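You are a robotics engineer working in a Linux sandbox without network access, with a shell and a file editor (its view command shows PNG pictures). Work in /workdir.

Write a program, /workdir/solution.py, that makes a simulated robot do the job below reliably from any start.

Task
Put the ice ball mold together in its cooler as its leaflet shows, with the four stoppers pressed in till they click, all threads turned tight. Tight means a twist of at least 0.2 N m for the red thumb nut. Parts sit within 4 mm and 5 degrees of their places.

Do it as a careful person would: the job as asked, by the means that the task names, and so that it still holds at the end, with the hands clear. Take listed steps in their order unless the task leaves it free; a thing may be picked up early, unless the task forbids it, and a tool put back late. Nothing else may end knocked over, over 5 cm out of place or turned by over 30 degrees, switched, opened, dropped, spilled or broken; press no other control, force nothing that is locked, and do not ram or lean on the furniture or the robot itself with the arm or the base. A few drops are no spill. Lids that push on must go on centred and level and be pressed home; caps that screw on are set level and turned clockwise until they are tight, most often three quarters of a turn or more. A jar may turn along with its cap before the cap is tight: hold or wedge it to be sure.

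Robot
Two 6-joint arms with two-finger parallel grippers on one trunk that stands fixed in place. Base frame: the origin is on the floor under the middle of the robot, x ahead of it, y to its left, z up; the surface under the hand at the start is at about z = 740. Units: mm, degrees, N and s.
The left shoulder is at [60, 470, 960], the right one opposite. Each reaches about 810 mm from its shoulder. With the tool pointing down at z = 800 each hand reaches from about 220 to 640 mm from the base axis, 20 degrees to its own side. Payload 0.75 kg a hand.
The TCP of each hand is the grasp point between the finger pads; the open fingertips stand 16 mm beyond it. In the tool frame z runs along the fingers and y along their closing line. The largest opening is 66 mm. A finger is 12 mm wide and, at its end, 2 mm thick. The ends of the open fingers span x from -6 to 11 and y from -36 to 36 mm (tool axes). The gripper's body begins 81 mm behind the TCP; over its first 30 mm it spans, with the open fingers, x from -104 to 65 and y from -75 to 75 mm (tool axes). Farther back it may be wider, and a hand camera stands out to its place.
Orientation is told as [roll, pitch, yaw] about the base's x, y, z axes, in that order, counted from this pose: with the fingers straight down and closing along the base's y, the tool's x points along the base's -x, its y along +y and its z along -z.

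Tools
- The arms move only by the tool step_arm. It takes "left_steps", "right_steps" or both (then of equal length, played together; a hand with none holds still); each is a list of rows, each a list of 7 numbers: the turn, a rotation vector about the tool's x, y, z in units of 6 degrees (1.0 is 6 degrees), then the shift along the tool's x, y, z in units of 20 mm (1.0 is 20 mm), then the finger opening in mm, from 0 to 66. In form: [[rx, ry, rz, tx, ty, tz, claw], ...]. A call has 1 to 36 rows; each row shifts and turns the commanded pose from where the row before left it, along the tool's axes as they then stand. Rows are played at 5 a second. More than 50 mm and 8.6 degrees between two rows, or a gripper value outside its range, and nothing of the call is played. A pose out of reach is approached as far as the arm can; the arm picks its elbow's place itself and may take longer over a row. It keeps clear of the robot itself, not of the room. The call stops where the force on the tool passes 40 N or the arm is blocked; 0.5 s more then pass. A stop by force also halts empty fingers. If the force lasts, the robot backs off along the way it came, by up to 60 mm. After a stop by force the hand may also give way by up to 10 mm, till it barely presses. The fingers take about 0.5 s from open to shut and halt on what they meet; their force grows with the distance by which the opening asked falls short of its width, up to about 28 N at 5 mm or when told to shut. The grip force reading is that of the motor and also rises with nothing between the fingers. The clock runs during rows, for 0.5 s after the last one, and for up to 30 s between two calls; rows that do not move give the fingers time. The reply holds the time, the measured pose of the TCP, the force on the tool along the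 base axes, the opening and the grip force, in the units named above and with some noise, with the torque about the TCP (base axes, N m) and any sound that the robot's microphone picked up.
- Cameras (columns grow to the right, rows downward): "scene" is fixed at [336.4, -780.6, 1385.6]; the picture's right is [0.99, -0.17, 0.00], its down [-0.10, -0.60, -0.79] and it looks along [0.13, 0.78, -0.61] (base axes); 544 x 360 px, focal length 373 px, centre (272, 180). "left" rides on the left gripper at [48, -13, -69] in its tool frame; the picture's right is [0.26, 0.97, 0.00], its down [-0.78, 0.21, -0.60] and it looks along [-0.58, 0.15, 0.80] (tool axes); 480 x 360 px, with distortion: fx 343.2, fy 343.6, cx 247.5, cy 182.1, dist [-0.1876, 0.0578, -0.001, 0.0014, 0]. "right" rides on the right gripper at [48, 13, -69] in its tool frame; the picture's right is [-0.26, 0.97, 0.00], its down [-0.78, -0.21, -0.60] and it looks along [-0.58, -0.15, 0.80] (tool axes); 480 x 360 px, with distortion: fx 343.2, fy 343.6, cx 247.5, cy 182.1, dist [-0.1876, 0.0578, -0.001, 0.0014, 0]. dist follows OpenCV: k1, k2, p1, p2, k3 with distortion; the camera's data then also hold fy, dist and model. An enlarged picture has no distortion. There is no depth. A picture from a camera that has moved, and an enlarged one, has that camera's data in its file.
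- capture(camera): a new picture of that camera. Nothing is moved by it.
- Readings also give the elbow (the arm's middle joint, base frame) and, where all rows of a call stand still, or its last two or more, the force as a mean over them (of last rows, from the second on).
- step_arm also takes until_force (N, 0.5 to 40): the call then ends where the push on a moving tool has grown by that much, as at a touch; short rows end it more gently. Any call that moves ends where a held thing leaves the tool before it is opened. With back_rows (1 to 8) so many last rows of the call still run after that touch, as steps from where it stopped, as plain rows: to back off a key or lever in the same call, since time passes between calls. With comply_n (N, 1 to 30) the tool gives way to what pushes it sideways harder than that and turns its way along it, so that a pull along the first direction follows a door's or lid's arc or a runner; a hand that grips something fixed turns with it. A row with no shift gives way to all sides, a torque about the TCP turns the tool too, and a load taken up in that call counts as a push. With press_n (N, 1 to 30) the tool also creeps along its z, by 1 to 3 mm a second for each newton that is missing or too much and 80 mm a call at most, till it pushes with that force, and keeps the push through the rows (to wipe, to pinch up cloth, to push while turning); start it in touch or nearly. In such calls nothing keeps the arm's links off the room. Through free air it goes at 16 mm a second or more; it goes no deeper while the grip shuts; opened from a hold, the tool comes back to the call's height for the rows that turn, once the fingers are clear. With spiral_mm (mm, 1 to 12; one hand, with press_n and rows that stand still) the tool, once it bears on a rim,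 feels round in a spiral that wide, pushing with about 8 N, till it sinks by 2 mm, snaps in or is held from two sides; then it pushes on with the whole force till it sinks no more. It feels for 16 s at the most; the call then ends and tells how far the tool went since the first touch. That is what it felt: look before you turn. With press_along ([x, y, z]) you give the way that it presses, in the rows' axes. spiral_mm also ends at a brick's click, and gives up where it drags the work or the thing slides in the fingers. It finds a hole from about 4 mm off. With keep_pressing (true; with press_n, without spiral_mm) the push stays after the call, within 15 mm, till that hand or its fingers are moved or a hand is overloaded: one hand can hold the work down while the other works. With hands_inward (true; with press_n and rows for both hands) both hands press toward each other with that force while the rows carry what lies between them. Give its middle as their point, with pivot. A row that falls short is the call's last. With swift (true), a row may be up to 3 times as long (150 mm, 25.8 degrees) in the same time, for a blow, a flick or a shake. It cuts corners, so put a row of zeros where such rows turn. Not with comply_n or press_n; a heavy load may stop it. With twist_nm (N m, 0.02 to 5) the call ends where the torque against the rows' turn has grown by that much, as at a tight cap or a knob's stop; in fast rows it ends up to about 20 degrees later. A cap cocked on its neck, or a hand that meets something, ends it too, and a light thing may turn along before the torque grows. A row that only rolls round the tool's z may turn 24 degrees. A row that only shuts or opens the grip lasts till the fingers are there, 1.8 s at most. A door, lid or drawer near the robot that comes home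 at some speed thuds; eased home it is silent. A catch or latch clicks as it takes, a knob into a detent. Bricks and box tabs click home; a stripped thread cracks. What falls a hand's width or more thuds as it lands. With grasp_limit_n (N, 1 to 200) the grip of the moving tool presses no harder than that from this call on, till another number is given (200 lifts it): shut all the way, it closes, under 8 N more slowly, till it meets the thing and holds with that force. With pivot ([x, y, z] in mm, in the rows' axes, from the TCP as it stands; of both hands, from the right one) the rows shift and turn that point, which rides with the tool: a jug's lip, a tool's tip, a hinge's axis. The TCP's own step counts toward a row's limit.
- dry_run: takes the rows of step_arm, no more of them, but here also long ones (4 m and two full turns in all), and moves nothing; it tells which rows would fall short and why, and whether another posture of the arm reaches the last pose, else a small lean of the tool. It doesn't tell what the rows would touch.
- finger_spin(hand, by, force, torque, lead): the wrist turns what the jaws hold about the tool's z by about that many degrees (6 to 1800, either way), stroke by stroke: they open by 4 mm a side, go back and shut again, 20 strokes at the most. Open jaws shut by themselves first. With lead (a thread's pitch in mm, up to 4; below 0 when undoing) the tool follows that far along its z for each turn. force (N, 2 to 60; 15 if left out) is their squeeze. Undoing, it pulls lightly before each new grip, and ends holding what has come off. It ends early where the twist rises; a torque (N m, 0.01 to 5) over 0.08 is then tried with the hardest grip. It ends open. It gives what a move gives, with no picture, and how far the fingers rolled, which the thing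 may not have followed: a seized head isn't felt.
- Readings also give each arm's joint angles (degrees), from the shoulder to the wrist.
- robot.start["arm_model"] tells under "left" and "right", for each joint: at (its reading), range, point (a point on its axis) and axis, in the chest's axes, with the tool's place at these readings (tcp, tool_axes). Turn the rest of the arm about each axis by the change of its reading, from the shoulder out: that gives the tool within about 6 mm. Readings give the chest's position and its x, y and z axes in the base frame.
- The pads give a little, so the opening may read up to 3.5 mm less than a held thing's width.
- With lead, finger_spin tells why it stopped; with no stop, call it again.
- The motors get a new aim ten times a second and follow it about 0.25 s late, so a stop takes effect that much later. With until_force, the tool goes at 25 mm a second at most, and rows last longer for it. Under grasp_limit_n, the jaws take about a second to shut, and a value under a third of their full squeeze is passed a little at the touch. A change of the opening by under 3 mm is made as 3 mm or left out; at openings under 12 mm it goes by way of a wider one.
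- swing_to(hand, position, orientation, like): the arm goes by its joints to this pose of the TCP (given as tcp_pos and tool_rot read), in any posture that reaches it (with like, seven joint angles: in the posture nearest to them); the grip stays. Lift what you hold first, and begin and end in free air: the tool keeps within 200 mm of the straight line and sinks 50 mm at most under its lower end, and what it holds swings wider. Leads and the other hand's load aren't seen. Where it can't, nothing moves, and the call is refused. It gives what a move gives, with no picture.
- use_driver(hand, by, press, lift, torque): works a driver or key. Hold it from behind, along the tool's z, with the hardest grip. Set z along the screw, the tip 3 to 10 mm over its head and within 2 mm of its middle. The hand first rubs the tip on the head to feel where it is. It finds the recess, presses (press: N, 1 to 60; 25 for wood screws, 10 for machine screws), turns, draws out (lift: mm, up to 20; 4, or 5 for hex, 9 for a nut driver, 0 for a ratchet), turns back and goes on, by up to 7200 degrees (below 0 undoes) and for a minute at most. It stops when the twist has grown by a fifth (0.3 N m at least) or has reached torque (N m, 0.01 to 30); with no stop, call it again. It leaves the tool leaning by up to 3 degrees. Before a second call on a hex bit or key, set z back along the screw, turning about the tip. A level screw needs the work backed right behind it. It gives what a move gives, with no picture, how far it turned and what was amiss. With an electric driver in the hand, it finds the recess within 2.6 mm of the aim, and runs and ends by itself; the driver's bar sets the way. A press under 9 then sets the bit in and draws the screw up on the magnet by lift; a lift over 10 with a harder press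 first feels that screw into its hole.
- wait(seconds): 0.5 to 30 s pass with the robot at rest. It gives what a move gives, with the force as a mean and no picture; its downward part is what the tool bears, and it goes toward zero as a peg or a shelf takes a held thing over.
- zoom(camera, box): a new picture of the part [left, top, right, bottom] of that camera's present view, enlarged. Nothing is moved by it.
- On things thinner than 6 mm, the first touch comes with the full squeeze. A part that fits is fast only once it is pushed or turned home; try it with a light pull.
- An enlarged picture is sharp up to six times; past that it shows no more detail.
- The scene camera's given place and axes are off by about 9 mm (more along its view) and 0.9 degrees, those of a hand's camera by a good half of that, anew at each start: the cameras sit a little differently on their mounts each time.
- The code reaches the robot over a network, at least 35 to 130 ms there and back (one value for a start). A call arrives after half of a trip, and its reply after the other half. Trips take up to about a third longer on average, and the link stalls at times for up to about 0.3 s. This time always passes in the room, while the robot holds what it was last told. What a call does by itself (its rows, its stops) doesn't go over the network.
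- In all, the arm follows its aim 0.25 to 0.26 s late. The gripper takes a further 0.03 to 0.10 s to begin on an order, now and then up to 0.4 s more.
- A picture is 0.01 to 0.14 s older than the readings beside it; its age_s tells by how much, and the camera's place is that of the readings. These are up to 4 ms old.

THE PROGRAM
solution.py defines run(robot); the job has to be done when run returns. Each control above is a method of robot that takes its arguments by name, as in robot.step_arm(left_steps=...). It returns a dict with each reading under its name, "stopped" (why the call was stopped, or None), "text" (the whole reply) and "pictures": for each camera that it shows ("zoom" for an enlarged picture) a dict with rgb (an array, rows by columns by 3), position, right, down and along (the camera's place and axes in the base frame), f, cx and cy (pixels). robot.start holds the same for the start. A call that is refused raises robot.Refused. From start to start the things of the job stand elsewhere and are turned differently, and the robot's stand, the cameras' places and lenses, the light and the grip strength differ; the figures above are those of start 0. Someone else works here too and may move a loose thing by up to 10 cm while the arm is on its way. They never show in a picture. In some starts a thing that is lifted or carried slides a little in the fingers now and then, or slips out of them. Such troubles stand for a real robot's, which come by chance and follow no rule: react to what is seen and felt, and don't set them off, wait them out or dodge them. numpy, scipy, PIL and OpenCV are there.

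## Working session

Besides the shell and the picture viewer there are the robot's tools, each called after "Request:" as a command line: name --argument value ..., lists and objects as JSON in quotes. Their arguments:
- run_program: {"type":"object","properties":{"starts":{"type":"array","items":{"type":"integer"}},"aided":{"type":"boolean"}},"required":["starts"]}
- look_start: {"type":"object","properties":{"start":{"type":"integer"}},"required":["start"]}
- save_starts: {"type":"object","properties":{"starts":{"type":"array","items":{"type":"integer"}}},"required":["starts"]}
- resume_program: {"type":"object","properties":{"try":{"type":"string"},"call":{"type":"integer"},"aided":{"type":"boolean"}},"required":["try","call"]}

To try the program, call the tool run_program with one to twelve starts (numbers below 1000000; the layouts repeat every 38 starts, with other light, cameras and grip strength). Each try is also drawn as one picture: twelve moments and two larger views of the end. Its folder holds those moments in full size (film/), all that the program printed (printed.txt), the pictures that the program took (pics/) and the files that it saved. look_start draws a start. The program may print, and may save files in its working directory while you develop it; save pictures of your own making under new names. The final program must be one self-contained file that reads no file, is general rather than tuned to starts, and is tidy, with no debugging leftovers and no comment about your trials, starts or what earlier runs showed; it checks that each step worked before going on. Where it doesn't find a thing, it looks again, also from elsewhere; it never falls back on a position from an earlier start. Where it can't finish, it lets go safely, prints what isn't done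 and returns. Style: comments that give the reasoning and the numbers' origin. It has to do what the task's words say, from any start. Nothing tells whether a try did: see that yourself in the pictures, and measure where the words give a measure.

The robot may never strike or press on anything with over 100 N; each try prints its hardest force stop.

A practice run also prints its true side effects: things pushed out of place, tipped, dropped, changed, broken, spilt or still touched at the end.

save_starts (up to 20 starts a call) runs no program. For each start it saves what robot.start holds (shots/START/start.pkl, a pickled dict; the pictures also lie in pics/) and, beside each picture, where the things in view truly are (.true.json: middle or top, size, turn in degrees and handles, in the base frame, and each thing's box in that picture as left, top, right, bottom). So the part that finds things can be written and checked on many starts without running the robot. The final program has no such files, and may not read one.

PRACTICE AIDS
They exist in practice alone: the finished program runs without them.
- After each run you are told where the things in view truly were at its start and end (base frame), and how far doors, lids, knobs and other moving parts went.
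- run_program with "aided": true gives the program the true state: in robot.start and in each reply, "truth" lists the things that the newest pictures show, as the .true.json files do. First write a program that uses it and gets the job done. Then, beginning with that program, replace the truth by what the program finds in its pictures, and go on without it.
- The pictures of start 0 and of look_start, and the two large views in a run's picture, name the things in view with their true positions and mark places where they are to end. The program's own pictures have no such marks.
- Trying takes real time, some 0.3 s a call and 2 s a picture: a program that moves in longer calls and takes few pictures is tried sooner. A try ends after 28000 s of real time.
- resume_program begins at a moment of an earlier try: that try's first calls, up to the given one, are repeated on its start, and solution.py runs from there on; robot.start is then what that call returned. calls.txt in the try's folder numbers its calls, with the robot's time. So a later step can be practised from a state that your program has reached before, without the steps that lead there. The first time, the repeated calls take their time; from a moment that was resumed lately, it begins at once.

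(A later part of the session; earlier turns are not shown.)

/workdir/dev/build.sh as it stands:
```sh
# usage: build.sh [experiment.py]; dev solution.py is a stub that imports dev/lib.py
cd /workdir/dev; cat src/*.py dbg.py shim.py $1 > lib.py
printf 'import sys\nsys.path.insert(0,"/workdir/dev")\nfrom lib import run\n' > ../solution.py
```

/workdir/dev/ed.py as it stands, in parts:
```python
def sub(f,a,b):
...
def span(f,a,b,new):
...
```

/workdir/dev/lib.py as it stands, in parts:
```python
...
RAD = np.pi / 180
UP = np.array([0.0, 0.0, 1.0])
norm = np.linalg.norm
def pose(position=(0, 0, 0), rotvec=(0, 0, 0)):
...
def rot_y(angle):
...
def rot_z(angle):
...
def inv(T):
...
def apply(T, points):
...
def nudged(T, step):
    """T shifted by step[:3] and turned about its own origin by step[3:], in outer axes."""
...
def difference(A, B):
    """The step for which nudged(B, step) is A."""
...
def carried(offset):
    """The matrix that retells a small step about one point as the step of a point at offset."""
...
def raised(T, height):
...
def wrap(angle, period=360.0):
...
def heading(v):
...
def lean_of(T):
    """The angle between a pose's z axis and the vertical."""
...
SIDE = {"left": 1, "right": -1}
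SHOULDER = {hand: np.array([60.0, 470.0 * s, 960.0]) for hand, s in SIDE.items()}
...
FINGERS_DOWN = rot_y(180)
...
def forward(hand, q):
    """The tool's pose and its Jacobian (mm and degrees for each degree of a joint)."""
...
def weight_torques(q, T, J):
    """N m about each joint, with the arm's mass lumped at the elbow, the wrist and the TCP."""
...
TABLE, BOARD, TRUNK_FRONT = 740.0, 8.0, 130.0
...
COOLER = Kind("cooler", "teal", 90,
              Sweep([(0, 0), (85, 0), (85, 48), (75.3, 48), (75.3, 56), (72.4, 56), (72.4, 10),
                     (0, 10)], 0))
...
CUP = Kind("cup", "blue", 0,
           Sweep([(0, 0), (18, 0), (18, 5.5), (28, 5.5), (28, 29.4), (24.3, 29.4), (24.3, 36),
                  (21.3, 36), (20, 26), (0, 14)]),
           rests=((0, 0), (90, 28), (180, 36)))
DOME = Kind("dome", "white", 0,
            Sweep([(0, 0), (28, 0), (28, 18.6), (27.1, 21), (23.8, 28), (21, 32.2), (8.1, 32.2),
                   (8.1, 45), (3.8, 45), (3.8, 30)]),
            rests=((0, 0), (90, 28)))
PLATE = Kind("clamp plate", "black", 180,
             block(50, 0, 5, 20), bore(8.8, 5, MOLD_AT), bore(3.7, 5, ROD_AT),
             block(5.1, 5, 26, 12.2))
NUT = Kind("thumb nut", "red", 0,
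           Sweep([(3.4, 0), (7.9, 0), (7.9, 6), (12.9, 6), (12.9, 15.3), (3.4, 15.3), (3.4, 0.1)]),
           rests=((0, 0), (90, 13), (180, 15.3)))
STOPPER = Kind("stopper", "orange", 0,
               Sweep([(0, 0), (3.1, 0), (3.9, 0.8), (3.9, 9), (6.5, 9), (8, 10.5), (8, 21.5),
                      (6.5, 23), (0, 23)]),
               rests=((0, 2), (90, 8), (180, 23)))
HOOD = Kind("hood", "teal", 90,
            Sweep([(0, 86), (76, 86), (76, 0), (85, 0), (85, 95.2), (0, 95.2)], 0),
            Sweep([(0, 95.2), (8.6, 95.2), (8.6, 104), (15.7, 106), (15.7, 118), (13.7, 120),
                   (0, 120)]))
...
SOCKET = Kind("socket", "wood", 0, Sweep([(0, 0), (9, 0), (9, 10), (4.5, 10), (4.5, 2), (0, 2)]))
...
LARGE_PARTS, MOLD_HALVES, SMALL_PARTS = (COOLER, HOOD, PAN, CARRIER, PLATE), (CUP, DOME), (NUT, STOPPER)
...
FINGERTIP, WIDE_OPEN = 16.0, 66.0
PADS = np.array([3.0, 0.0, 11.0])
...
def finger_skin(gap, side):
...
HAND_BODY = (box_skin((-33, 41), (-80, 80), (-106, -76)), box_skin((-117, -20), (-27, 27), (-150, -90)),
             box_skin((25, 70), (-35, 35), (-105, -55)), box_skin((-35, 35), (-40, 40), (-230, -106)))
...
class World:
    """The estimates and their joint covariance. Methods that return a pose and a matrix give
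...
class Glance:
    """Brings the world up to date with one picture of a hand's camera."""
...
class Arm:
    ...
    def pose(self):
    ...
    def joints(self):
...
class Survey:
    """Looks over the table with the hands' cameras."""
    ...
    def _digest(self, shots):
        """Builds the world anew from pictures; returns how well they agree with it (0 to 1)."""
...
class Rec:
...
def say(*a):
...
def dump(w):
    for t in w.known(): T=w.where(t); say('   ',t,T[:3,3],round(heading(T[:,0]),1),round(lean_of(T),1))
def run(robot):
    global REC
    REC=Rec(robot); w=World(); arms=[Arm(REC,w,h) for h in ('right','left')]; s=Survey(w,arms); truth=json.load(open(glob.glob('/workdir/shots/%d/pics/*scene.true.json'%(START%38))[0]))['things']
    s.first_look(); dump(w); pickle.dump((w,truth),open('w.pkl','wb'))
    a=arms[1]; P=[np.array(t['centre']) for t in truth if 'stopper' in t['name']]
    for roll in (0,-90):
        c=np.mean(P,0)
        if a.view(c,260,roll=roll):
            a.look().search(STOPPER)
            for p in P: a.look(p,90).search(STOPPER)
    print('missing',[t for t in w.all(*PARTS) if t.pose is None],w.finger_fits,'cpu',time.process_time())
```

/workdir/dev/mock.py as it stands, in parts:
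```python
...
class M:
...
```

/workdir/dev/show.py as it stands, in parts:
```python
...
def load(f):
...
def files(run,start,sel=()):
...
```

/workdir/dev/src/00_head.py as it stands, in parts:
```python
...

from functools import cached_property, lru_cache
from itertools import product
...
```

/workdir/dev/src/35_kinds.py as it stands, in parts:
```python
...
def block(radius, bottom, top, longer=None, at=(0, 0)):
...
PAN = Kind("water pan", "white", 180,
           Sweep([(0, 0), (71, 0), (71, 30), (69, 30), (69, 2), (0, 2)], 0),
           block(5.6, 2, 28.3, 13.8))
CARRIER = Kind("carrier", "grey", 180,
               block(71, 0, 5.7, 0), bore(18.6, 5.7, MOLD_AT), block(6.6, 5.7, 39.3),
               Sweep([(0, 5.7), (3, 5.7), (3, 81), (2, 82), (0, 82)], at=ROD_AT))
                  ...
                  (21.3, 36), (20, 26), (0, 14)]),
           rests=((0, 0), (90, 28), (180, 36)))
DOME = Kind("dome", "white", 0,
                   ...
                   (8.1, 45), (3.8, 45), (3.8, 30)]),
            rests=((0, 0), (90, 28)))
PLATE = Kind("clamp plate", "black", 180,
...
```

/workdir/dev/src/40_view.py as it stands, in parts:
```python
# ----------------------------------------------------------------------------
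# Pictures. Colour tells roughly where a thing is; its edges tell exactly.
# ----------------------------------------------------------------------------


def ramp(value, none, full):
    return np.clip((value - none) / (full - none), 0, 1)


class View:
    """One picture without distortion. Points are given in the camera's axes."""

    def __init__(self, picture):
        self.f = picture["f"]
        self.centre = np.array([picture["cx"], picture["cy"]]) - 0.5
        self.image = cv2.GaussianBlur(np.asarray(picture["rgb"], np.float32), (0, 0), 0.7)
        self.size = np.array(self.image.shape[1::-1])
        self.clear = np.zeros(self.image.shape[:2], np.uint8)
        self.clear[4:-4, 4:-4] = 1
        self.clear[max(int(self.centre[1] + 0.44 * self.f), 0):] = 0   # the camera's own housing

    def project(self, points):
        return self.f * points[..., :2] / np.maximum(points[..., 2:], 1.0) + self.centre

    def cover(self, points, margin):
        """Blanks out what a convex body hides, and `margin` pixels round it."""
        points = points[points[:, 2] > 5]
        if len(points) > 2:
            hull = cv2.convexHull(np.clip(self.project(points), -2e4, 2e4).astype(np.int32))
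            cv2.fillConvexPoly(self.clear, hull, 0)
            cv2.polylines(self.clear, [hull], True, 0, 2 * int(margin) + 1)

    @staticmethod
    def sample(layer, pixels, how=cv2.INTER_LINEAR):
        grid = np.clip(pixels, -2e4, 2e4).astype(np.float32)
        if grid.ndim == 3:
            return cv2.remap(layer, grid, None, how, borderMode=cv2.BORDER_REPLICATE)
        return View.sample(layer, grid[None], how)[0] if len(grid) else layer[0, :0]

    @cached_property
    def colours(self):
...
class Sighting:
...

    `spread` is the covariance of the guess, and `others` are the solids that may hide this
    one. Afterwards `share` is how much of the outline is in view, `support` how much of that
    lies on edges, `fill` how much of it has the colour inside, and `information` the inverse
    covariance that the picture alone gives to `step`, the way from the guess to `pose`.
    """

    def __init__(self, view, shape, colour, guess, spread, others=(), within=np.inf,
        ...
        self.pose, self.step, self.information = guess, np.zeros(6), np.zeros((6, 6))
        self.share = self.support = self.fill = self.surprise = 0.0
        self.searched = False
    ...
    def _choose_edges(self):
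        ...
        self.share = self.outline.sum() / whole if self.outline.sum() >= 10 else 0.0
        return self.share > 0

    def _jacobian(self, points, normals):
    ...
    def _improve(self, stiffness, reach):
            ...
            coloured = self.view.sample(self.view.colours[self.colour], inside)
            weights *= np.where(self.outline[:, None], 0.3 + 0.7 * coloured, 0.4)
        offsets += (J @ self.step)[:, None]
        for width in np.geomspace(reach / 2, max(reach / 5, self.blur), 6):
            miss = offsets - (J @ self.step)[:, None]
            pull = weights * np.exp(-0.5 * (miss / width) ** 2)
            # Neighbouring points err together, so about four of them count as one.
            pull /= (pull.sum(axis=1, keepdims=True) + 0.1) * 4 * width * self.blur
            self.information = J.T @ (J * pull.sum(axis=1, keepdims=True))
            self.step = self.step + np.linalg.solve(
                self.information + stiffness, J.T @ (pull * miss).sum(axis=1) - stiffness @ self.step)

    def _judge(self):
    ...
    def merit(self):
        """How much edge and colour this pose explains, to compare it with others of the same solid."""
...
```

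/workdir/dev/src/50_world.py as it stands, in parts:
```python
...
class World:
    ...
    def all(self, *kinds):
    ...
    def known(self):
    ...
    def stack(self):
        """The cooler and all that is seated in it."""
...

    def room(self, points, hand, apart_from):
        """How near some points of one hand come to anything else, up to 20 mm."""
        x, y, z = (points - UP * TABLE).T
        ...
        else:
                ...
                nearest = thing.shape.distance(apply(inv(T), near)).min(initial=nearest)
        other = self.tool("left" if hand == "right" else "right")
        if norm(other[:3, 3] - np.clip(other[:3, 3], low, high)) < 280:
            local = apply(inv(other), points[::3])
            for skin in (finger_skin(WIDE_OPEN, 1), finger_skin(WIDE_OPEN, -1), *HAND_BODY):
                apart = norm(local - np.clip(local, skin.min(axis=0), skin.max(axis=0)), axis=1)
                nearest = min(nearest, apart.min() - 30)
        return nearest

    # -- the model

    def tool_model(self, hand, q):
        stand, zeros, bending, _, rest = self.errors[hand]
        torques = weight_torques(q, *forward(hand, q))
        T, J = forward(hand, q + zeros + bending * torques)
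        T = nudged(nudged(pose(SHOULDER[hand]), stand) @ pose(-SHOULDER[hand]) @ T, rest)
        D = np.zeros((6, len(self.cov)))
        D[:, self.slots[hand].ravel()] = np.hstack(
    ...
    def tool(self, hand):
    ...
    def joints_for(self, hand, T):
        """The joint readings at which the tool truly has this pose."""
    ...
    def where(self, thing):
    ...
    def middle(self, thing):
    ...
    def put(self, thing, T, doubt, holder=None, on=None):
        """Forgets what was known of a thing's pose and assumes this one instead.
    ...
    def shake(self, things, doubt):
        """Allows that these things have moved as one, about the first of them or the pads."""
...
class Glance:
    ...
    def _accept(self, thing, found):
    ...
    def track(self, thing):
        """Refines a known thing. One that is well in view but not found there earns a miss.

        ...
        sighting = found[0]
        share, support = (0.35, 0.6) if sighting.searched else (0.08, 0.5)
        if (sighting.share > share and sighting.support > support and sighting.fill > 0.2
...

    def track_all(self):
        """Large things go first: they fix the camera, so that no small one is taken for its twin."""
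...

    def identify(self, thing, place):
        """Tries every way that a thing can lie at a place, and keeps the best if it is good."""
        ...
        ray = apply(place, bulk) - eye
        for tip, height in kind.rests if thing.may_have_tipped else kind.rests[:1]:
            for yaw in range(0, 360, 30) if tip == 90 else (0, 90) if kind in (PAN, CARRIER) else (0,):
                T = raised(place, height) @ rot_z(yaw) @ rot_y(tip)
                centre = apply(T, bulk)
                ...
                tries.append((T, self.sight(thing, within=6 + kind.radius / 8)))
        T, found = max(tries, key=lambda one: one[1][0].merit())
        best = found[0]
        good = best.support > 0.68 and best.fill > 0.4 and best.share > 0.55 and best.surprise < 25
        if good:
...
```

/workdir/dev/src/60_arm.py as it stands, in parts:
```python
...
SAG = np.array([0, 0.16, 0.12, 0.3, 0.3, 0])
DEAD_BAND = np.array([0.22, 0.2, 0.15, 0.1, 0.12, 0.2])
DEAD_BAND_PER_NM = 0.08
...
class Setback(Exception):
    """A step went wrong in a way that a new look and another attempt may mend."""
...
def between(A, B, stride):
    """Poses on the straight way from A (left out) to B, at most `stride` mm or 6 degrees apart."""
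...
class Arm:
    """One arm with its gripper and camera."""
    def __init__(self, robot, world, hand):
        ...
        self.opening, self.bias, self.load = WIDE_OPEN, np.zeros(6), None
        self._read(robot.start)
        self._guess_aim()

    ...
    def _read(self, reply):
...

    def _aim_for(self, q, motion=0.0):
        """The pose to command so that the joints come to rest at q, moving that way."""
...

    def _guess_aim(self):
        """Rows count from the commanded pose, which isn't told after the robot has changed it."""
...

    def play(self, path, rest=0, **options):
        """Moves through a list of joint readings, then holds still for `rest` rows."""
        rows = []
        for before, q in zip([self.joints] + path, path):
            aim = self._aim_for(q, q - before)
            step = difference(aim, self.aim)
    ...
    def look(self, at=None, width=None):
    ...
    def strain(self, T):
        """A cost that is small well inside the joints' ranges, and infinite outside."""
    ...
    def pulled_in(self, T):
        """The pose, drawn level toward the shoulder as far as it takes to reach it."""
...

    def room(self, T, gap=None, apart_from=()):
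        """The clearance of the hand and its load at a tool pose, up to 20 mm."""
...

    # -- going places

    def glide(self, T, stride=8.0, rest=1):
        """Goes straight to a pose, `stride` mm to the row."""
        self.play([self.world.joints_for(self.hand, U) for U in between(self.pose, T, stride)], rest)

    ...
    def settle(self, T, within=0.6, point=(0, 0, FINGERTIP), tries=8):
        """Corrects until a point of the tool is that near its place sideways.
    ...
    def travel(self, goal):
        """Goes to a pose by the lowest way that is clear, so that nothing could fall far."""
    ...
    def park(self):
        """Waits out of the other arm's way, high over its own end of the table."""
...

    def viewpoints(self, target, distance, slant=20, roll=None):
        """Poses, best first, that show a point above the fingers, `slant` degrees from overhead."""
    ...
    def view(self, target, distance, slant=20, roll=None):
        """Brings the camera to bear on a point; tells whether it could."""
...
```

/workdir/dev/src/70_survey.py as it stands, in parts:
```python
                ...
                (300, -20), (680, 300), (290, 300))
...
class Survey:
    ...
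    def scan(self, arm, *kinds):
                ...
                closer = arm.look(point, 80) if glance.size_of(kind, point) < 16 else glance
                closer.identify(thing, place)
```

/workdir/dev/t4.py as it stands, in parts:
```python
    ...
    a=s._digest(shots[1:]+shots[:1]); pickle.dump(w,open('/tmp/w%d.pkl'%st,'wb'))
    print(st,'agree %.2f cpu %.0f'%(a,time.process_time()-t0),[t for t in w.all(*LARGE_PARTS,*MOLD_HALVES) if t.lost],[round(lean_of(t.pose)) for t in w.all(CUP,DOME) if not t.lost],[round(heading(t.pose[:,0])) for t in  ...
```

View /workdir/dev/v/a.png

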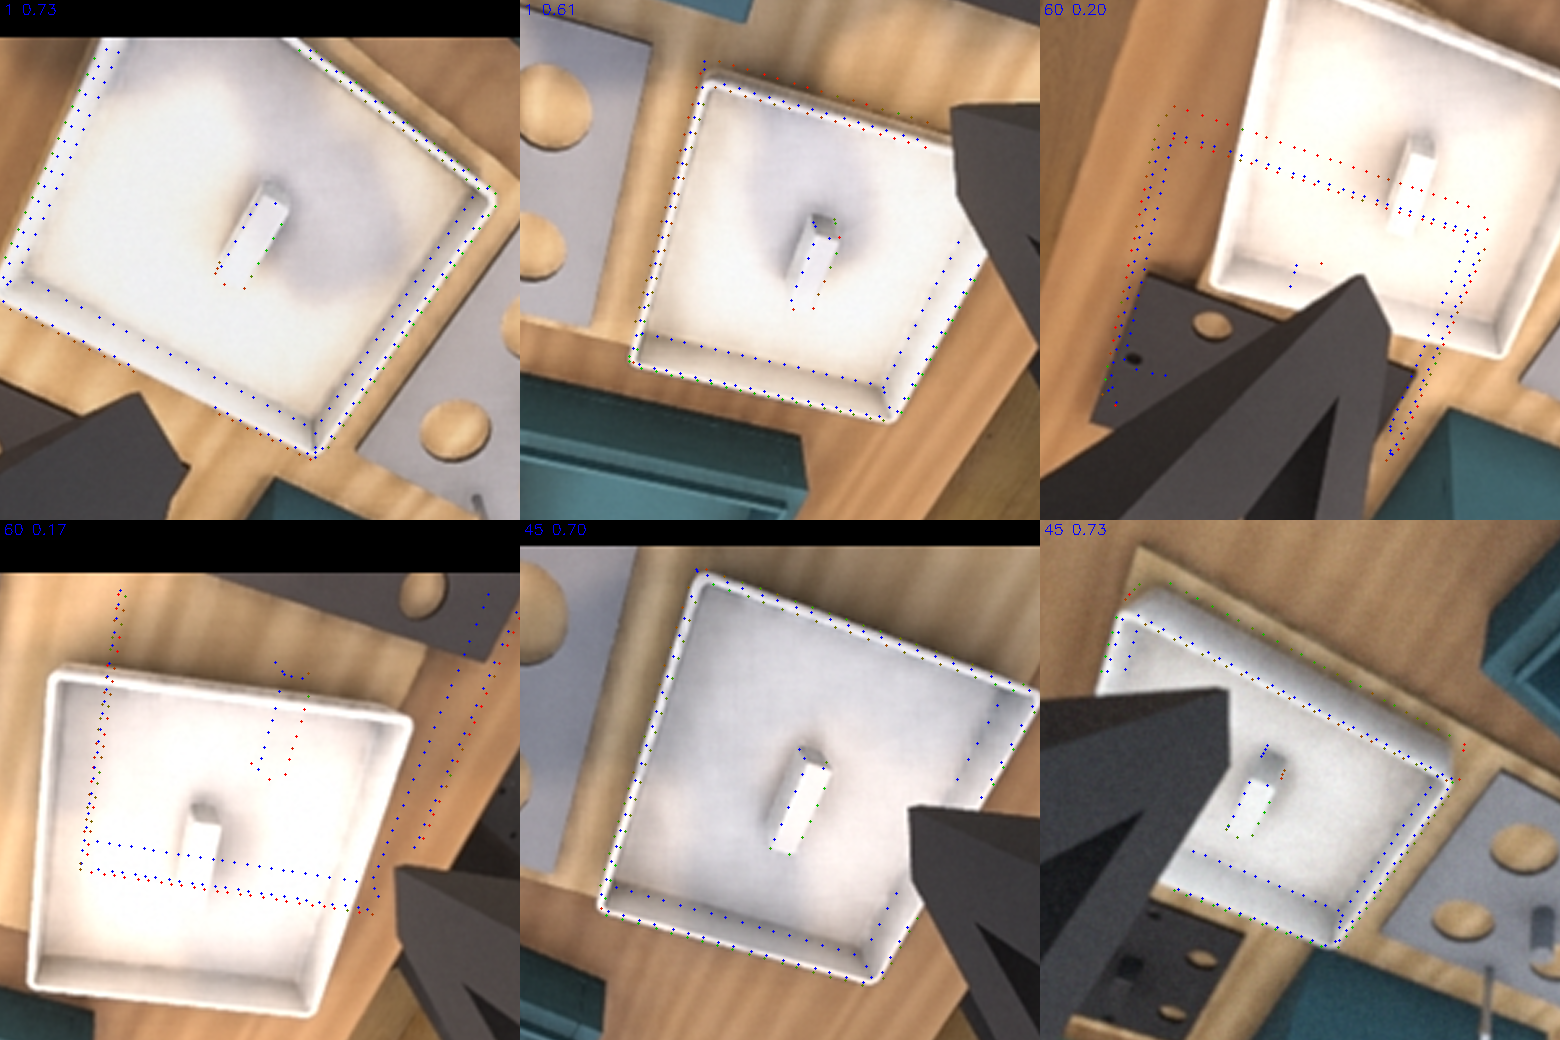

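```bash
cd /workdir/dev && export OMP_NUM_THREADS=1 OPENBLAS_NUM_THREADS=1 && python - <<'E'
from ed import *
f='src/40_view.py'
sub(f,'''0.3 + 0.7 * coloured, 0.4)
''','''0.3 + 0.7 * coloured, 0.4)
        else:
            # Where the model's edges run close together, a picture's edge is the nearer one's.
            apart = pixels - pixels[:, None]
            across = np.einsum("ijk,ik->ij", apart, normals)
            beside = ((np.square(apart).sum(axis=2) - across ** 2 < (0.7 * self.spacing) ** 2)
                      & (abs(normals @ normals.T) > 0.9))
            for side in (1, -1):
                nearest = np.where(beside & (side * across > 0.8), side * across, 99).min(axis=1)
                weights *= ramp(nearest[:, None] / 2 - side * offsets, -0.3, 0.3)
''')
sub('src/50_world.py',"best.support > 0.68 and best.fill > 0.4 and","best.support + best.fill / 2 > 1.05 and best.fill > 0.35 and")
sub('src/50_world.py',"""            for yaw in range(0, 360, 30) if tip == 90 else (0, 90) if kind in (PAN, CARRIER) else (0,):
""","""            for yaw in (range(0, 360, 30 if tip == 90 else 60) if 0 < tip < 180
                        else (0, 90) if kind in (PAN, CARRIER) else (0,)):
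""")
sub('src/50_world.py',"        for tip, height in kind.rests if thing.may_have_tipped else kind.rests[:1]:\n","        for tip, height in (rest for rest in kind.rests if rest[0] < 45 or thing.may_have_tipped):\n")
f='src/35_kinds.py'
sub(f,"(69, 30), (69, 2), (0, 2)], 0),\n           block(5.6, 2, 28.3, 13.8))","(68, 30), (68, 3), (0, 3)], 0),\n           block(5.6, 3, 28.3, 13.8))")
sub(f,"rests=((0, 0), (90, 28), (180, 36))","rests=((0, 0), (20, 0), (90, 28), (180, 36))")
sub(f,"rests=((0, 0), (90, 28)))","rests=((0, 0), (12, 0), (90, 28)))")
sub('t4.py',"for t in w.all(PAN,CARRIER)]","for t in w.all(PAN,CARRIER) if not t.lost]")
E
sh build.sh x2.py; python t4.py 0 & python t4.py 1; wait
```

```text
1 agree 0.96 cpu 8 [] [0, 0, 0, 0, 0, 0, 0, 0] [91, 91] [-0.2  7.5  8.1  8.2  8.2  8.3  8.   8.1  8.   7.6  7.9  8.1  8. ]
39 agree 0.91 cpu 9 [] [0, 0, 0, 0, 0, 0, 5, 0] [91, 91] [0.  7.5 8.1 8.2 8.1 7.9 8.  8.4 8.1 7.8 8.1 5.7 8. ]
45 agree 0.91 cpu 9 [] [23, 0, 0, 0, 0, 12, 0, 0] [90, 90] [-0.1  7.6  8.2  8.2  8.   6.4  8.1  8.2  8.   7.8  7.6  8.   8.2]
69 agree 0.95 cpu 9 [] [0, 0, 0, 0, 13, 0, 0, 0] [23, 90] [-0.2  7.5  8.1  8.   8.1  7.9  8.   7.2  8.   5.8  8.   7.9  8.1]
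78 agree 0.91 cpu 7 [] [0, 0, 0, 0, 0, 0, 2, 0] [89, 89] [0.1 7.6 8.1 9.2 8.1 8.3 8.3 8.2 8.  7.9 7.9 7.6 7.9]
7 agree 0.90 cpu 9 [] [25, 0, 0, 0, 0, 3, 0, 0] [90, 90] [0.  8.2 8.  7.8 7.8 6.7 7.9 8.  8.  8.  7.7 8.1 8.1]
43 agree 0.95 cpu 9 [] [0, 0, 0, 0, 0, 0, 0, 0] [93, 93] [-0.2  8.2  7.9  8.5  7.9  7.8  8.   8.   8.1  8.   8.1  7.9  8. ]
52 agree 0.93 cpu 9 [] [0, 0, 0, 0, 1, 0, 0, 0] [92, 103] [-0.1  7.6  8.5  8.2  8.2  7.9  8.   8.   8.1  8.2  7.9  8.   8.1]
60 agree 0.92 cpu 7 [water pan] [0, 0, 0, 0, 0, 0, 0, 0] [90] [-0.1  8.   9.   8.   7.9  8.   8.   8.1  8.1  8.1  7.9  7.9]
104 agree 0.96 cpu 8 [] [0, 0, 0, 0, 0, 0, 0, 0] [89, 89] [-0.   7.5  8.1  8.1  8.1  8.1  8.1  8.2  8.1  7.9  7.8  7.9  8.1]
```

```bash
cd /workdir/dev && export OMP_NUM_THREADS=1 OPENBLAS_NUM_THREADS=1 && cat > t5.py <<'E'
from show import *
import lib
r,st,kinds=sys.argv[1],sys.argv[2],eval(sys.argv[3]+',')
L=[load(f) for f in files(r,st)[:16]]; w=World(); w.gap=L[0][0].gap; s=Survey(w,[]); shots=[(h,p,x.joints) for x,h,p in L]
def sg(self,t,within=np.inf):
    f=lib._sight0(self,t,within); s=f[0]; k=[i for i,x in enumerate(shots) if np.all(x[2][self.hand]==self.joints[self.hand]) and x[0]==self.hand][0]
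    if sys._getframe(1).f_code.co_name!='_tell_way_round' and s.share and t.kind in kinds: print(k,t,t.slot[0],'id' if within<99 else 'tr',s.searched,'share %.2f sup %.2f fill %.2f sur %.0f'%(s.share,s.support,s.fill,s.surprise),t.pose[:3,3],round(heading(t.pose[:,0])),(self.camera@s.pose)[:3,3],round(heading((self.camera@s.pose)[:,0])))
    return f
Glance.sight=sg; s._digest(shots[1:]+shots[:1])
E
python t5.py 16 60 PAN
```

```text
1 water pan 66 id True share 0.92 sup 0.65 fill 0.93 sur 2 [ 422. -138.  748.] 12 [ 420.52 -137.97  750.34] 11
1 water pan 66 id True share 0.92 sup 0.65 fill 0.94 sur 2 [ 422. -138.  748.] 102 [ 420.43 -137.89  750.46] 102
2 water pan 66 tr True share 0.52 sup 0.72 fill 1.00 sur 8 [ 425.89 -137.96  748.12] 102 [ 423.93 -147.01  745.24] 102
5 water pan 66 tr False share 1.00 sup 0.52 fill 0.73 sur 11 [ 414.25 -154.59  747.54] 99 [ 413.67 -154.71  750.62] 100
6 water pan 66 tr False share 0.35 sup 0.79 fill 0.61 sur 2 [ 413.55 -153.92  748.39] 99 [ 413.29 -155.44  749.95] 100
7 water pan 66 tr False share 0.32 sup 0.82 fill 0.91 sur 17 [ 413.35 -154.3   748.39] 99 [ 412.14 -155.17  751.57] 99
12 water pan 66 tr False share 0.53 sup 0.68 fill 0.63 sur 12 [ 411.49 -154.48  748.14] 99 [ 412.02 -155.92  748.72] 99
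13 water pan 66 tr False share 0.68 sup 0.71 fill 0.84 sur 5 [ 411.29 -158.19  748.61] 99 [ 410.64 -162.93  744.32] 99
0 water pan 66 tr False share 0.42 sup 0.60 fill 0.15 sur 8 [ 411.5  -159.    748.37] 99 [ 409.43 -161.26  751.34] 99
```

```bash
cd /workdir/dev && export OMP_NUM_THREADS=1 OPENBLAS_NUM_THREADS=1 && python - <<'E'
from ed import *
sub('src/00_head.py',"from functools","from collections import namedtuple\nfrom functools")
f='src/50_world.py'
sub(f,'''    def room(self, points, hand, apart_from):
        """How near some points of one hand come to anything else, up to 20 mm."""''','''    def room(self, points, apart_from):
        """How near some points come to the things and the furniture, up to 20 mm."""''')
sub(f,'''        other = self.tool("left" if hand == "right" else "right")
        if norm(other[:3, 3] - np.clip(other[:3, 3], low, high)) < 280:
            local = apply(inv(other), points[::3])
            for skin in (finger_skin(WIDE_OPEN, 1), finger_skin(WIDE_OPEN, -1), *HAND_BODY):
                apart = norm(local - np.clip(local, skin.min(axis=0), skin.max(axis=0)), axis=1)
                nearest = min(nearest, apart.min() - 30)
        return nearest
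''','''        return nearest

    def room_from_hand(self, points, hand):
        """The same for a hand, less the 30 mm at which the robot begins to steer clear by itself."""
        local = apply(inv(self.tool(hand)), points[::3])
        if norm(local, axis=1).min() > 280:
            return 20
        return min(norm(local - np.clip(local, skin.min(axis=0), skin.max(axis=0)), axis=1).min()
                   for skin in (finger_skin(WIDE_OPEN, 1), finger_skin(WIDE_OPEN, -1), *HAND_BODY)) - 30
''')
span(f,'        share, support = (0.35','    def track_all','''        plenty = sighting.share > 0.35 or sighting.extent > 500
        if sighting.searched:
            good = plenty and sighting.support > 0.6 and sighting.fill > 0.3
        else:
            good = ((sighting.share > 0.08 or sighting.extent > 120)
                    and sighting.support > (0.5 if sighting.fill > 0.3 else 0.6))
        if good and sighting.surprise < 25:
            self._accept(thing, found)
            return True
        if plenty:
            thing.misses += 3 if sighting.fill < 0.2 and sighting.support < 0.45 else 1
            return False
        return None

''')
sub(f,"T, found = max(tries, key=lambda one: one[1][0].merit())","T, found = max(tries, key=lambda one: one[1][0].merit() * (1.06 if lean_of(one[0]) < 1 else 1))")
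f='src/40_view.py'
sub(f,"self.share = self.support =","self.extent = self.share = self.support =")
sub(f,"        return self.share > 0\n","        self.extent = self.share * whole * spacing\n        return self.share > 0\n")
sub(f,"""`share` is how much of the outline is in view, `support` how much of that
    lies on edges, `fill` how much of it has the colour inside, and `information` the inverse
    covariance that the picture alone gives to `step`, the way from the guess to `pose`.""","""`share` is how much of the outline is in view and `extent` the same in
    pixels, `support` how much of that lies on edges, `fill` how much of it has the colour
    inside, and `information` the inverse covariance that the picture alone gives to `step`,
    the way from the guess to `pose`.""")
f='src/60_arm.py'
span(f,'    def _aim_for','    def _guess_aim','''    def _aim_for(self, q, motion=0.0, push=0.0):
        """The pose to command so that the joints, moving that way, come to rest at q while the
        fingertips push down with so many newtons."""
        T, J = forward(self.hand, q)
        torques = weight_torques(q, T, J) + 1e-3 * push * (carried(FINGERTIP * T[:3, 2]) @ J)[2] / RAD
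        friction = (DEAD_BAND + DEAD_BAND_PER_NM * abs(torques)) * np.tanh(motion / 0.1)
        return forward(self.hand, q - SAG * torques + friction + self.bias)[0]

''')
sub(f,"def play(self, path, rest=0, **options):","def play(self, path, rest=0, push=0.0, **options):")
sub(f,"""        for before, q in zip([self.joints] + path, path):
            aim = self._aim_for(q, q - before)""","""        for k, (before, q) in enumerate(zip([self.joints] + path, path)):
            aim = self._aim_for(q, q - before, push * (k + 1) / len(path))""")
span(f,'    def room(self, T','    # -- going places','''    def skin(self, T, gap, loaded):
        """Points on the hand, and on its load, at a tool pose."""
        skins = [finger_skin(round(gap), 1), finger_skin(round(gap), -1), *HAND_BODY]
        if loaded and self.load:
            skins.append(apply(self.load.pose, self.load.shape.point[::7]))
        return apply(T, np.vstack(skins))

    def room(self, T):
        """The clearance of the hand and its load at a tool pose, up to 20 mm."""
        points = self.skin(T, max(self.gap, self.opening), True)
        return min(self.world.room(points, (self.load,)), self.world.room_from_hand(points, self.other.hand))

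''')
sub(f,'''    def glide(self, T, stride=8.0, rest=1):
        """Goes straight to a pose, `stride` mm to the row."""
        self.play([self.world.joints_for(self.hand, U) for U in between(self.pose, T, stride)], rest)''','''    def glide(self, T, stride=8.0, rest=1, push=0.0):
        """Goes straight to a pose, `stride` mm to the row."""
        self.play([self.world.joints_for(self.hand, U) for U in between(self.pose, T, stride)], rest, push)''')
sub(f,"        self._read(robot.start)\n","        self.other = None\n        self._read(robot.start)\n")
open('src/70_survey.py','a').write('''    def find(self, kinds, enough, near=None):
        """Looks from one place after another until enough() holds; tells whether it does."""
        views = [(arm, np.array([x, SIDE[arm.hand] * y, TABLE]), roll)
                 for roll in (0, 90) for arm in self.arms for x, y in SEARCH_VIEWS]
        if near is not None:
            arm = min(self.arms, key=lambda one: norm(SHOULDER[one.hand] - near))
            views = ([(arm, near, roll) for roll in (None, 70, -70)]
                     + sorted(views, key=lambda view: norm(view[1] - near) + 2 * view[2]))
        for arm, point, roll in views:
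            if enough():
                return True
            arm.other.give_way(point)
            if arm.view(point, 300 + max(kind.radius for kind in kinds), roll=roll):
                self.scan(arm, *kinds)
        return enough()


''')
sub('src/70_survey.py',"closer.identify(thing, place)\n\n\n","closer.identify(thing, place)\n\n")
sub(f,'''    def viewpoints(self''','''    def give_way(self, point):
        if norm((self.pose[:3, 3] - point)[:2]) < 400:
            self.park()

    def viewpoints(self''')
open('src/80_plan.py','w').write('''# ----------------------------------------------------------------------------
# Choosing a hand and a grip.
# ----------------------------------------------------------------------------

# The pads close on a point at `height` on the part's axis, `depth` behind the fingertips. The
# part is `width` thick there. The hand may pitch about the closing line by up to `pitch`.
Grip = namedtuple("Grip", "height depth width opening pitch")
GRIPS = {COOLER: Grip(40, 8, 12.6, 34, 45),     # by a wall
         PAN: Grip(19, 8, 11.2, 30, 40),        # by its tab
         CARRIER: Grip(26, 8, 13.2, 30, 35),    # by its post
         CUP: Grip(25, 4, 56, 63, 30),
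         DOME: Grip(39.5, 4, 16.2, 28, 35),     # by its neck
         PLATE: Grip(17.5, 7, 10.2, 24, 40),    # by its tab
         NUT: Grip(11, 5, 25.8, 36, 30),
         STOPPER: Grip(16.5, 4, 16, 24, 120),
         HOOD: Grip(112, 7, 31.4, 50, 35)}      # by its knob
COOLER_WALL = 78.7

Plan = namedtuple("Plan", "cost arm hold goal")


def hold_of(kind, pitch):
    """The tool's pose in a part's axes. A nut goes on the tool's axis, about which it is spun."""
    grip = GRIPS[kind]
    return (pose(UP * grip.height) @ rot_y(-pitch) @ FINGERS_DOWN
            @ pose((0 if kind is NUT else -PADS[0], 0, grip.depth - FINGERTIP)))


def backed(T, distance):
    return T @ pose((0, 0, -distance))


def nearest_twin(kind, T, like):
    """Of the poses in which a kind looks as at T, the one that is turned most like another."""
    R = inv(T) @ like
    yaw = heading((R[0, 0] + R[1, 1], R[1, 0] - R[0, 1]))
    return T @ rot_z(yaw - wrap(yaw, kind.period) if kind.period else yaw)


class Planner:
    """Weighs grips by the strain on the arm and by the room that they leave."""

    def __init__(self, world, arms):
        self.world, self.arms = world, arms

    def cheapest(self, arm, thing, options, limit):
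        """Takes (extra cost, tool poses, result) options; returns the best (cost, result)."""
        best = (limit, None)
        rated = [(extra + max(arm.strain(poses[0]), arm.strain(poses[-1])), poses, result)
                 for extra, poses, result in options]
        for cost, poses, result in sorted(rated, key=lambda one: one[0]):
            if cost >= best[0]:
                break
            for T in poses:
                room = self.world.room(arm.skin(T, GRIPS[thing.kind].opening, False), (thing,))
                cost += np.inf if room < 0.5 else 4 / room - 0.2
                if cost >= best[0]:
                    break
            else:
                best = (cost, result)
        return best

    def best_pick(self, arm, thing, hold, limit):
        options = []
        for yaw in range(0, 360, thing.kind.period or 15):
            T = thing.pose @ rot_z(yaw) @ hold
            if T[2, 2] < -0.6:
                # Pads that don't close level would first push the part into the table.
                options.append((30 * T[2, 1] ** 2, [T, backed(T, 12), backed(T, 35), raised(T, 20)],
                                rot_z(yaw) @ hold))
        return self.cheapest(arm, thing, options, limit)

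    def best_put(self, arm, thing, hold, goal, entry, limit):
        options = []
        for yaw in range(0, 360, thing.kind.period or 15):
            T = goal @ rot_z(yaw) @ hold
            options.append((0, [T, raised(T, entry + 15)], goal @ rot_z(yaw)))
        return self.cheapest(arm, thing, options, limit)

    def transfer(self, thing, goal, entry, limit=30.0, pitches=None):
        """The best Plan that takes a thing to a pose from `entry` mm above it, or None."""
        kind, best = thing.kind, None
        pitches = pitches or range(-GRIPS[kind].pitch, GRIPS[kind].pitch + 1, 5)
        spins = range(0, kind.period, 15) if kind in (CARRIER, HOOD) else (0,)
        for pitch, spin, arm in product(sorted(pitches, key=abs), spins, self.arms):
            hold = rot_z(spin) @ hold_of(kind, pitch)
            cost = sum((abs(pitch) - lean_of(T)) ** 2 for T in (thing.pose, goal)) / 40 ** 2
            put_cost, twin = self.best_put(arm, thing, hold, goal, entry, limit - cost)
            if twin is not None:
                pick_cost, turned_hold = self.best_pick(arm, thing, hold, limit - cost - put_cost)
                if turned_hold is not None:
                    limit = cost + put_cost + pick_cost
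                    best = Plan(limit, arm, turned_hold, twin @ hold @ inv(turned_hold))
        return best

    def lane(self):
        """Poses along which the cooler can slide toward the robot, between the boards."""
        cooler = self.world.all(COOLER)[0]
        points = np.vstack([apply(thing.pose, thing.shape.point[::3])
                            for thing in self.world.known() if thing is not cooler])
        (x0, y, z), half = cooler.pose[:3, 3], COOLER.radius
        square, left, way = nearest_twin(COOLER, np.eye(4), cooler.pose), points[:, 1] > y, []
        for x in np.linspace(x0, WORKPLACE[0], int(abs(x0 - WORKPLACE[0]) / 5) + 2):
            abreast = abs(points[:, 0] - x) < half + 10
            low = points[abreast & ~left, 1].max(initial=-300) + half
            high = points[abreast & left, 1].min(initial=300) - half
            margin = min(12, (high - low) / 2)
            y = np.clip(WORKPLACE[1], low + margin, high - margin)
            if margin < 3:
                break
            way.append(pose((x, y, z)) @ square)
        return way

    def slide(self, way):
        """The best Plan that takes the cooler by a wall and along that way, or None."""
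        cooler, best = self.world.all(COOLER)[0], None
        options = []
        for wall, aside, flip, pitch in product(range(0, 360, 90), (0, -40, 40), (0, 180), range(-45, 46, 5)):
            hold = rot_z(wall) @ pose((aside, COOLER_WALL, 0)) @ rot_z(flip) @ hold_of(COOLER, pitch)
            T = cooler.pose @ hold
            # A pull that misses the middle would twist the wall in the fingers.
            lever = T[1, 3] - cooler.pose[1, 3]
            options.append(((pitch / 30) ** 2 + (lever / 45) ** 2,
                            [T, backed(T, 35)] + [U @ hold for U in way[4::8] + way[-1:]], hold))
        for arm in self.arms:
            cost, hold = self.cheapest(arm, cooler, options, best.cost if best else 40)
            if hold is not None:
                best = Plan(cost, arm, hold, way[-1])
        return best


''')
sub('src/80_plan.py','COOLER_WALL = 78.7\n','''COOLER_WALL = 78.7

# Where both hands reach into the cooler nearly upright, with all of it still on the table.
WORKPLACE = (345.0, 30.0)
''')
open('src/85_handle.py','w').write('''# ----------------------------------------------------------------------------
# Taking and setting down.
# ----------------------------------------------------------------------------

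# How a part may shift between the pads, and the cooler under a touch (mm and degrees).
SLIDE = np.array([1.5, 0.3, 1.5, 1.5, 4.0, 1.0])
NUDGE = np.array([0.7, 0.7, 0.0, 0.0, 0.0, 0.4])


class Handler:
    """Picks and places under the eyes of both cameras."""

    def __init__(self, world, arms):
        self.world, self.arms = world, arms

    def confirm(self, arm, thing, point, width):
        """Looks at a thing, and allows for more and more of a shift until it is seen."""
        glance = arm.look(point, width)
        group = self.world.stack() if thing.kind is COOLER else [thing]
        for scale in (2, 5):
            if not thing.seen:
                self.world.shake(group, scale * (SLIDE if thing.holder else 2 * NUDGE))
                glance.track(thing)
        return thing.seen

    def take(self, plan, thing):
        """Closes a hand on a thing, checking on the way that nobody has moved it."""
        world, arm, grip = self.world, plan.arm, GRIPS[thing.kind]
        planned = thing.pose

        def grasp():
            return nearest_twin(thing.kind, thing.pose, planned) @ plan.hold

        arm.opening = WIDE_OPEN
        arm.travel(arm.pulled_in(backed(grasp(), 60 + thing.kind.radius)))
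        for back in (22 + grip.depth, None):
            if not self.confirm(arm, thing, world.middle(thing), 3 * thing.shape.reach + 20):
                thing.misses = 3
            if thing.lost or norm(difference(grasp(), planned @ plan.hold)) > 12:
                raise Setback(f"the {thing} isn't where it was")
            if back:
                arm.opening = float(grip.opening)
                arm.glide(backed(grasp(), back), 12, rest=2)
        play = (grip.opening - grip.width) / 2
        arm.settle(backed(grasp(), 18 + grip.depth), min(play / 3, 1.2))
        arm.glide(grasp(), 5)
        arm.settle(grasp(), 1.0, tries=2)
        arm.grip(0)
        say('   took', thing, 'gap', arm.gap, difference(arm.pose, grasp()))
        if not grip.width - 4.5 < arm.gap < grip.width + 2.5:
            thing.misses = 3
            raise Setback(f"the fingers didn't close on the {thing}")
        # The pads centre the part and square it along their closing line.
        ideal = inv(plan.hold)
        shift = carried(PADS - ideal[:3, 3]) @ difference(inv(arm.pose) @ grasp() @ ideal, ideal)
        local = nudged(ideal, carried(ideal[:3, 3] - PADS) @ (shift * (1, 0, 1, 0, 1, 0)))
        world.put(thing, local, SLIDE, holder=arm.hand)
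        arm.load, thing.seated = thing, False

    def check_load(self, arm):
        """Measures anew how the part lies in the fingers."""
        thing = arm.load
        self.world.shake([thing], SLIDE)
        before = thing.pose
        seen = self.confirm(arm, thing, self.world.middle(thing), 2.6 * thing.shape.reach + 10)
        say('   load', thing, seen, 'gap', arm.gap, difference(thing.pose, before))
        if arm.gap < GRIPS[thing.kind].width - 6:
            raise Setback(f"the {thing} slipped out of the fingers")

    def let_go(self, arm, back=25):
        """Opens the fingers and draws them off."""
        thing = arm.load
        if thing:
            self.world.put(thing, self.world.where(thing), (2, 2, 2, 3, 3, 2))
        arm.load = None
        arm.grip(GRIPS[thing.kind].opening if thing else max(arm.opening, min(arm.gap + 8, WIDE_OPEN)))
        arm.glide(arm.pulled_in(raised(backed(arm.pose, back / 2), back / 2)))


''')
open('x3.py','w').write('''def run(robot):
    global REC
    REC=Rec(robot); w=World(); arms=[Arm(REC,w,h) for h in ('right','left')]; arms[0].other,arms[1].other=arms[::-1]; s=Survey(w,arms); P=Planner(w,arms); H=Handler(w,arms)
    s.first_look(); c=w.all(COOLER)[0]
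    s.find(SMALL_PARTS,lambda:not any(t.lost for t in w.all(*SMALL_PARTS)),w.all(SOCKET)[2].pose[:3,3]); dump(w)
    for k in range(4):
        try:
            s.find((COOLER,),lambda:not c.lost,c.pose[:3,3])
            way=P.lane(); plan=P.slide(way); a=plan.arm; say('plan',plan.cost,a.hand,plan.hold[:3,3],lean_of(plan.hold),way[-1][:3,3]); a.other.park()
            H.take(plan,c); H.check_load(a)
            T=a.pose; path=[]
            for U in way: U=raised(U@inv(c.pose),0.5); path+=between(T,U,7); T=U
            a.play([w.joints_for(a.hand,U) for U in path],1); say('end',difference(a.pose,T)); H.check_load(a); H.let_go(a,50); a.view(w.middle(c),350); a.look(); say(c.seen,c.pose[:3,3],heading(c.pose[:,0])); break
        except Setback as e: say('SETBACK',e)
''')
E
sh build.sh x3.py; cat > t.py <<'E'
from show import *
import mock
E
sed -i 's/^os.makedirs(.\/tmp\/mock/if __name__=="__main__": os.makedirs('"'"'\/tmp\/mock/' mock.py; cat > t.py <<'E'
from show import *
from mock import M
for st in (1,7,43,52,69,78,104):
    w=pickle.load(open('/tmp/w%d.pkl'%st,'rb')); arms=[Arm(M(1),w,h) for h in ('right','left')]; P=Planner(w,arms); t0=time.time(); way=P.lane(); p=P.slide(way) if way else None
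    print(st,w.all(COOLER)[0].pose[:3,3],way and way[-1][:3,3],p and (round(p.cost,1),p.arm.hand,(w.all(COOLER)[0].pose@p.hold)[:3,3],round(180-lean_of(p.hold))),'%.1f'%(time.time()-t0))
E
python t.py
```

```text
1 [431.74  88.98 739.83] [345.    63.05 739.83] (np.float64(0.0), 'left', array([352.91,  85.56, 787.59]), 0) 0.2
7 [534.83  29.54 740.04] [345.    17.53 740.04] (np.float64(0.2), 'left', array([456.91,  41.77, 788.18]), 10) 0.2
43 [520.04  90.72 739.83] [345.    69.58 739.83] (np.float64(0.0), 'left', array([441.4 ,  95.33, 787.79]), 0) 0.2
52 [458.65 -17.36 739.94] [345.    -8.17 739.94] (np.float64(0.0), 'right', array([379.82, -15.  , 787.75]), 0) 0.2
69 [591.65 111.05 739.8 ] [532.45 126.31 739.8 ] (np.float64(0.1), 'left', array([512.7 , 107.74, 787.12]), 5) 0.1
78 [503.26  29.77 740.05] [345.    30.   740.05] (np.float64(0.1), 'left', array([425.75,  43.53, 788.12]), 0) 0.2
104 [555.03 -12.26 739.96] [345.     8.35 739.96] (np.float64(0.7), 'right', array([476.03, -10.13, 786.22]), 20) 0.2
```

Request:
run_program --starts '[7,104]'

```text
start 7: the program ran to its end; ended at 132 s after 62 calls; force stops 0; side effects: none; picture: runs/017_start7/film.png
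truly, at the start (base frame, mm): mold cooler middle [531.0, 29.0, 768.0], turned 170.0 degrees; water pan middle [382.0, -170.0, 763.0], turned -90.0 degrees; mold carrier middle [546.0, -170.0, 789.0], turned -90.0 degrees; blue mold cup middle [369.0, 389.0, 766.0], turned -93.0 degrees; white mold dome middle [449.0, 385.0, 770.0], turned -93.0 degrees; blue mold cup middle [366.0, 322.0, 766.0], turned -93.0 degrees; white mold dome middle [446.0, 318.0, 770.0], turned -93.0 degrees; blue mold cup middle [370.0, 235.0, 766.0], turned 173.0 degrees; white mold dome middle [443.0, 252.0, 770.0], turned -93.0 degrees; blue mold cup middle [348.0, 144.0, 763.0], turned -45.0 degrees; white mold dome middle [440.0, 185.0, 770.0], turned -93.0 degrees; clamp plate middle [361.0, -360.0, 761.0], turned -90.0 degrees; cooler hood middle [533.0, -360.0, 808.0], turned -90.0 degrees; orange stopper middle [574.0, 426.0, 748.0], turned -162.0 degrees; orange stopper middle [528.0, 352.0, 761.0], turned -93.0 degrees; orange stopper middle [511.0, 302.0, 756.0], turned -87.0 degrees
truly, at the end (base frame, mm): mold cooler middle [353.0, 24.0, 768.0], turned -178.0 degrees; water pan middle [382.0, -170.0, 763.0], turned -90.0 degrees; mold carrier middle [546.0, -170.0, 789.0], turned -90.0 degrees; blue mold cup middle [369.0, 389.0, 766.0], turned -93.0 degrees; white mold dome middle [449.0, 385.0, 770.0], turned -93.0 degrees; blue mold cup middle [366.0, 322.0, 766.0], turned -93.0 degrees; white mold dome middle [446.0, 318.0, 770.0], turned -93.0 degrees; blue mold cup middle [370.0, 235.0, 766.0], turned 173.0 degrees; white mold dome middle [443.0, 252.0, 770.0], turned -93.0 degrees; blue mold cup middle [348.0, 144.0, 763.0], turned -45.0 degrees; white mold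 dome middle [440.0, 185.0, 770.0], turned -93.0 degrees; clamp plate middle [361.0, -360.0, 761.0], turned -90.0 degrees; cooler hood middle [533.0, -360.0, 808.0], turned -90.0 degrees; orange stopper middle [574.0, 426.0, 748.0], turned -162.0 degrees; orange stopper middle [528.0, 352.0, 761.0], turned -93.0 degrees; orange stopper middle [511.0, 302.0, 756.0], turned -87.0 degrees

start 104: the program ran to its end; ended at 141 s after 69 calls; force stops 0; side effects: none; picture: runs/017_start104/film.png
truly, at the start (base frame, mm): mold cooler middle [550.0, -14.0, 768.0], turned 84.0 degrees; water pan middle [415.0, -208.0, 763.0], turned -91.0 degrees; mold carrier middle [579.0, -212.0, 789.0], turned -91.0 degrees; blue mold cup middle [425.0, 340.0, 766.0], turned -90.0 degrees; white mold dome middle [505.0, 340.0, 770.0], turned -90.0 degrees; blue mold cup middle [425.0, 273.0, 766.0], turned -90.0 degrees; white mold dome middle [505.0, 273.0, 770.0], turned -90.0 degrees; blue mold cup middle [425.0, 206.0, 766.0], turned -90.0 degrees; white mold dome middle [505.0, 206.0, 770.0], turned -90.0 degrees; blue mold cup middle [425.0, 139.0, 766.0], turned -90.0 degrees; white mold dome middle [505.0, 139.0, 770.0], turned -90.0 degrees; clamp plate middle [391.0, -398.0, 761.0], turned -91.0 degrees; cooler hood middle [563.0, -401.0, 808.0], turned -91.0 degrees; orange stopper middle [578.0, 375.0, 756.0], turned 156.0 degrees; orange stopper middle [563.0, 315.0, 756.0], turned -133.0 degrees; orange stopper middle [558.0, 278.0, 756.0], turned -90.0 degrees
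truly, at the end (base frame, mm): mold cooler middle [356.0, 2.0, 768.0], turned 87.0 degrees; water pan middle [415.0, -208.0, 763.0], turned -91.0 degrees; mold carrier middle [579.0, -212.0, 789.0], turned -91.0 degrees; blue mold cup middle [425.0, 340.0, 766.0], turned -90.0 degrees; white mold dome middle [505.0, 340.0, 770.0], turned -90.0 degrees; blue mold cup middle [425.0, 273.0, 766.0], turned -90.0 degrees; white mold dome middle [505.0, 273.0, 770.0], turned -90.0 degrees; blue mold cup middle [425.0, 206.0, 766.0], turned -90.0 degrees; white mold dome middle [505.0, 206.0, 770.0], turned -90.0 degrees; blue mold cup middle [425.0, 139.0, 766.0], turned -90.0 degrees; white mold dome middle [505.0, 139.0, 770.0], turned -90.0 degrees; clamp plate middle [391.0, -398.0, 761.0], turned -91.0 degrees; cooler hood middle [563.0, -401.0, 808.0], turned -91.0 degrees; orange stopper middle [578.0, 375.0, 756.0], turned 156.0 degrees; orange stopper middle [563.0, 315.0, 756.0], turned -133.0 degrees; orange stopper middle [558.0, 278.0, 756.0], turned -90.0 degrees
```

```bash
cd /workdir/runs; for s in 7 104; do grep -v "miss \|socket\|cup \[\|dome \[\|board" 017_start$s/log.txt; grep -c miss 017_start$s/log.txt; done
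```

```text
  46   97     cooler [534.28  30.18 739.96] 79.9 0.2
  46   97     water pan [ 385.3  -170.98  748.9 ] 90.0 1.9
  46   97     carrier [ 549.66 -169.45  747.87] 90.0 0.3
  46   97     clamp plate [ 365.28 -360.23  747.53] 90.0 0.1
  46   97     hood [ 537.25 -360.25  747.66] -0.0 0.1
  46   97     thumb nut [520.13 210.75 750.13] 5.7 0.7
  46   97     thumb nut [580.14 170.39 745.13] 1.3 0.3
  46   97     stopper [530.14 354.55 751.19] 0.5 0.4
  46   97     stopper [563.46 423.96 753.9 ] 13.3 89.3
  46   97     stopper [494.73 262.41 756.62] -47.7 89.4
  46   97     stopper [524.36 300.47 756.96] -26.6 90.4
  46   97 plan 0.23851513364089352 left [-1.57 78.7  48.4 ] 169.99999999999997 [345.    17.96 739.96]
  54  114    took cooler gap 12.6 [-0.15 -0.69  0.27 -0.22 -0.02 -0.02]
  55  114    load cooler False gap 12.6 [0. 0. 0. 0. 0. 0.]
  57  124 end [10.86  4.27 -1.69  0.27 -0.19  1.57]
  58  124    load cooler False gap 13.0 [0. 0. 0. 0. 0. 0.]
  62  131 True [355.42  25.1  739.53] 91.7919639067117
19
  52  103     cooler [555.02 -12.28 740.01] 84.4 0.2
  52  103     water pan [ 420.32 -208.36  747.45] 89.2 1.1
  52  103     carrier [ 585.06 -210.18  748.07] 89.2 0.1
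  52  103     clamp plate [ 397.57 -398.09  748.01] 89.1 0.0
  52  103     hood [ 569.99 -400.8   748.08] -0.9 0.1
  52  103     thumb nut [588.21 180.83 747.85] 3.5 1.0
  52  103     thumb nut [576.35 139.58 749.77] -7.8 0.5
  52  103     stopper [574.63 310.08 755.38] -41.0 95.0
  52  103     stopper [583.49 389.37 756.46] -106.3 89.3
  52  103     stopper [549.24 281.22 755.91] -20.8 89.3
  52  103     stopper [628.87 135.57 756.56] 24.8 90.3
  52  103 plan 0.6677920234986683 right [-5.56 78.7  46.49] 160.00000000000003 [345.    10.31 740.01]
  61  122    took cooler gap 12.8 [-0.27  0.15 -1.42 -0.14  0.28  0.08]
  62  122    load cooler False gap 12.8 [0. 0. 0. 0. 0. 0.]
  64  133 end [15.13 -3.29  0.08  0.09 -0.07 -2.31]
  65  133    load cooler True gap 12.8 [-6.58 -5.72 10.44  4.62  0.91  2.08]
  69  140 False [354.52   1.51 728.63] 87.26129481759828
1
```

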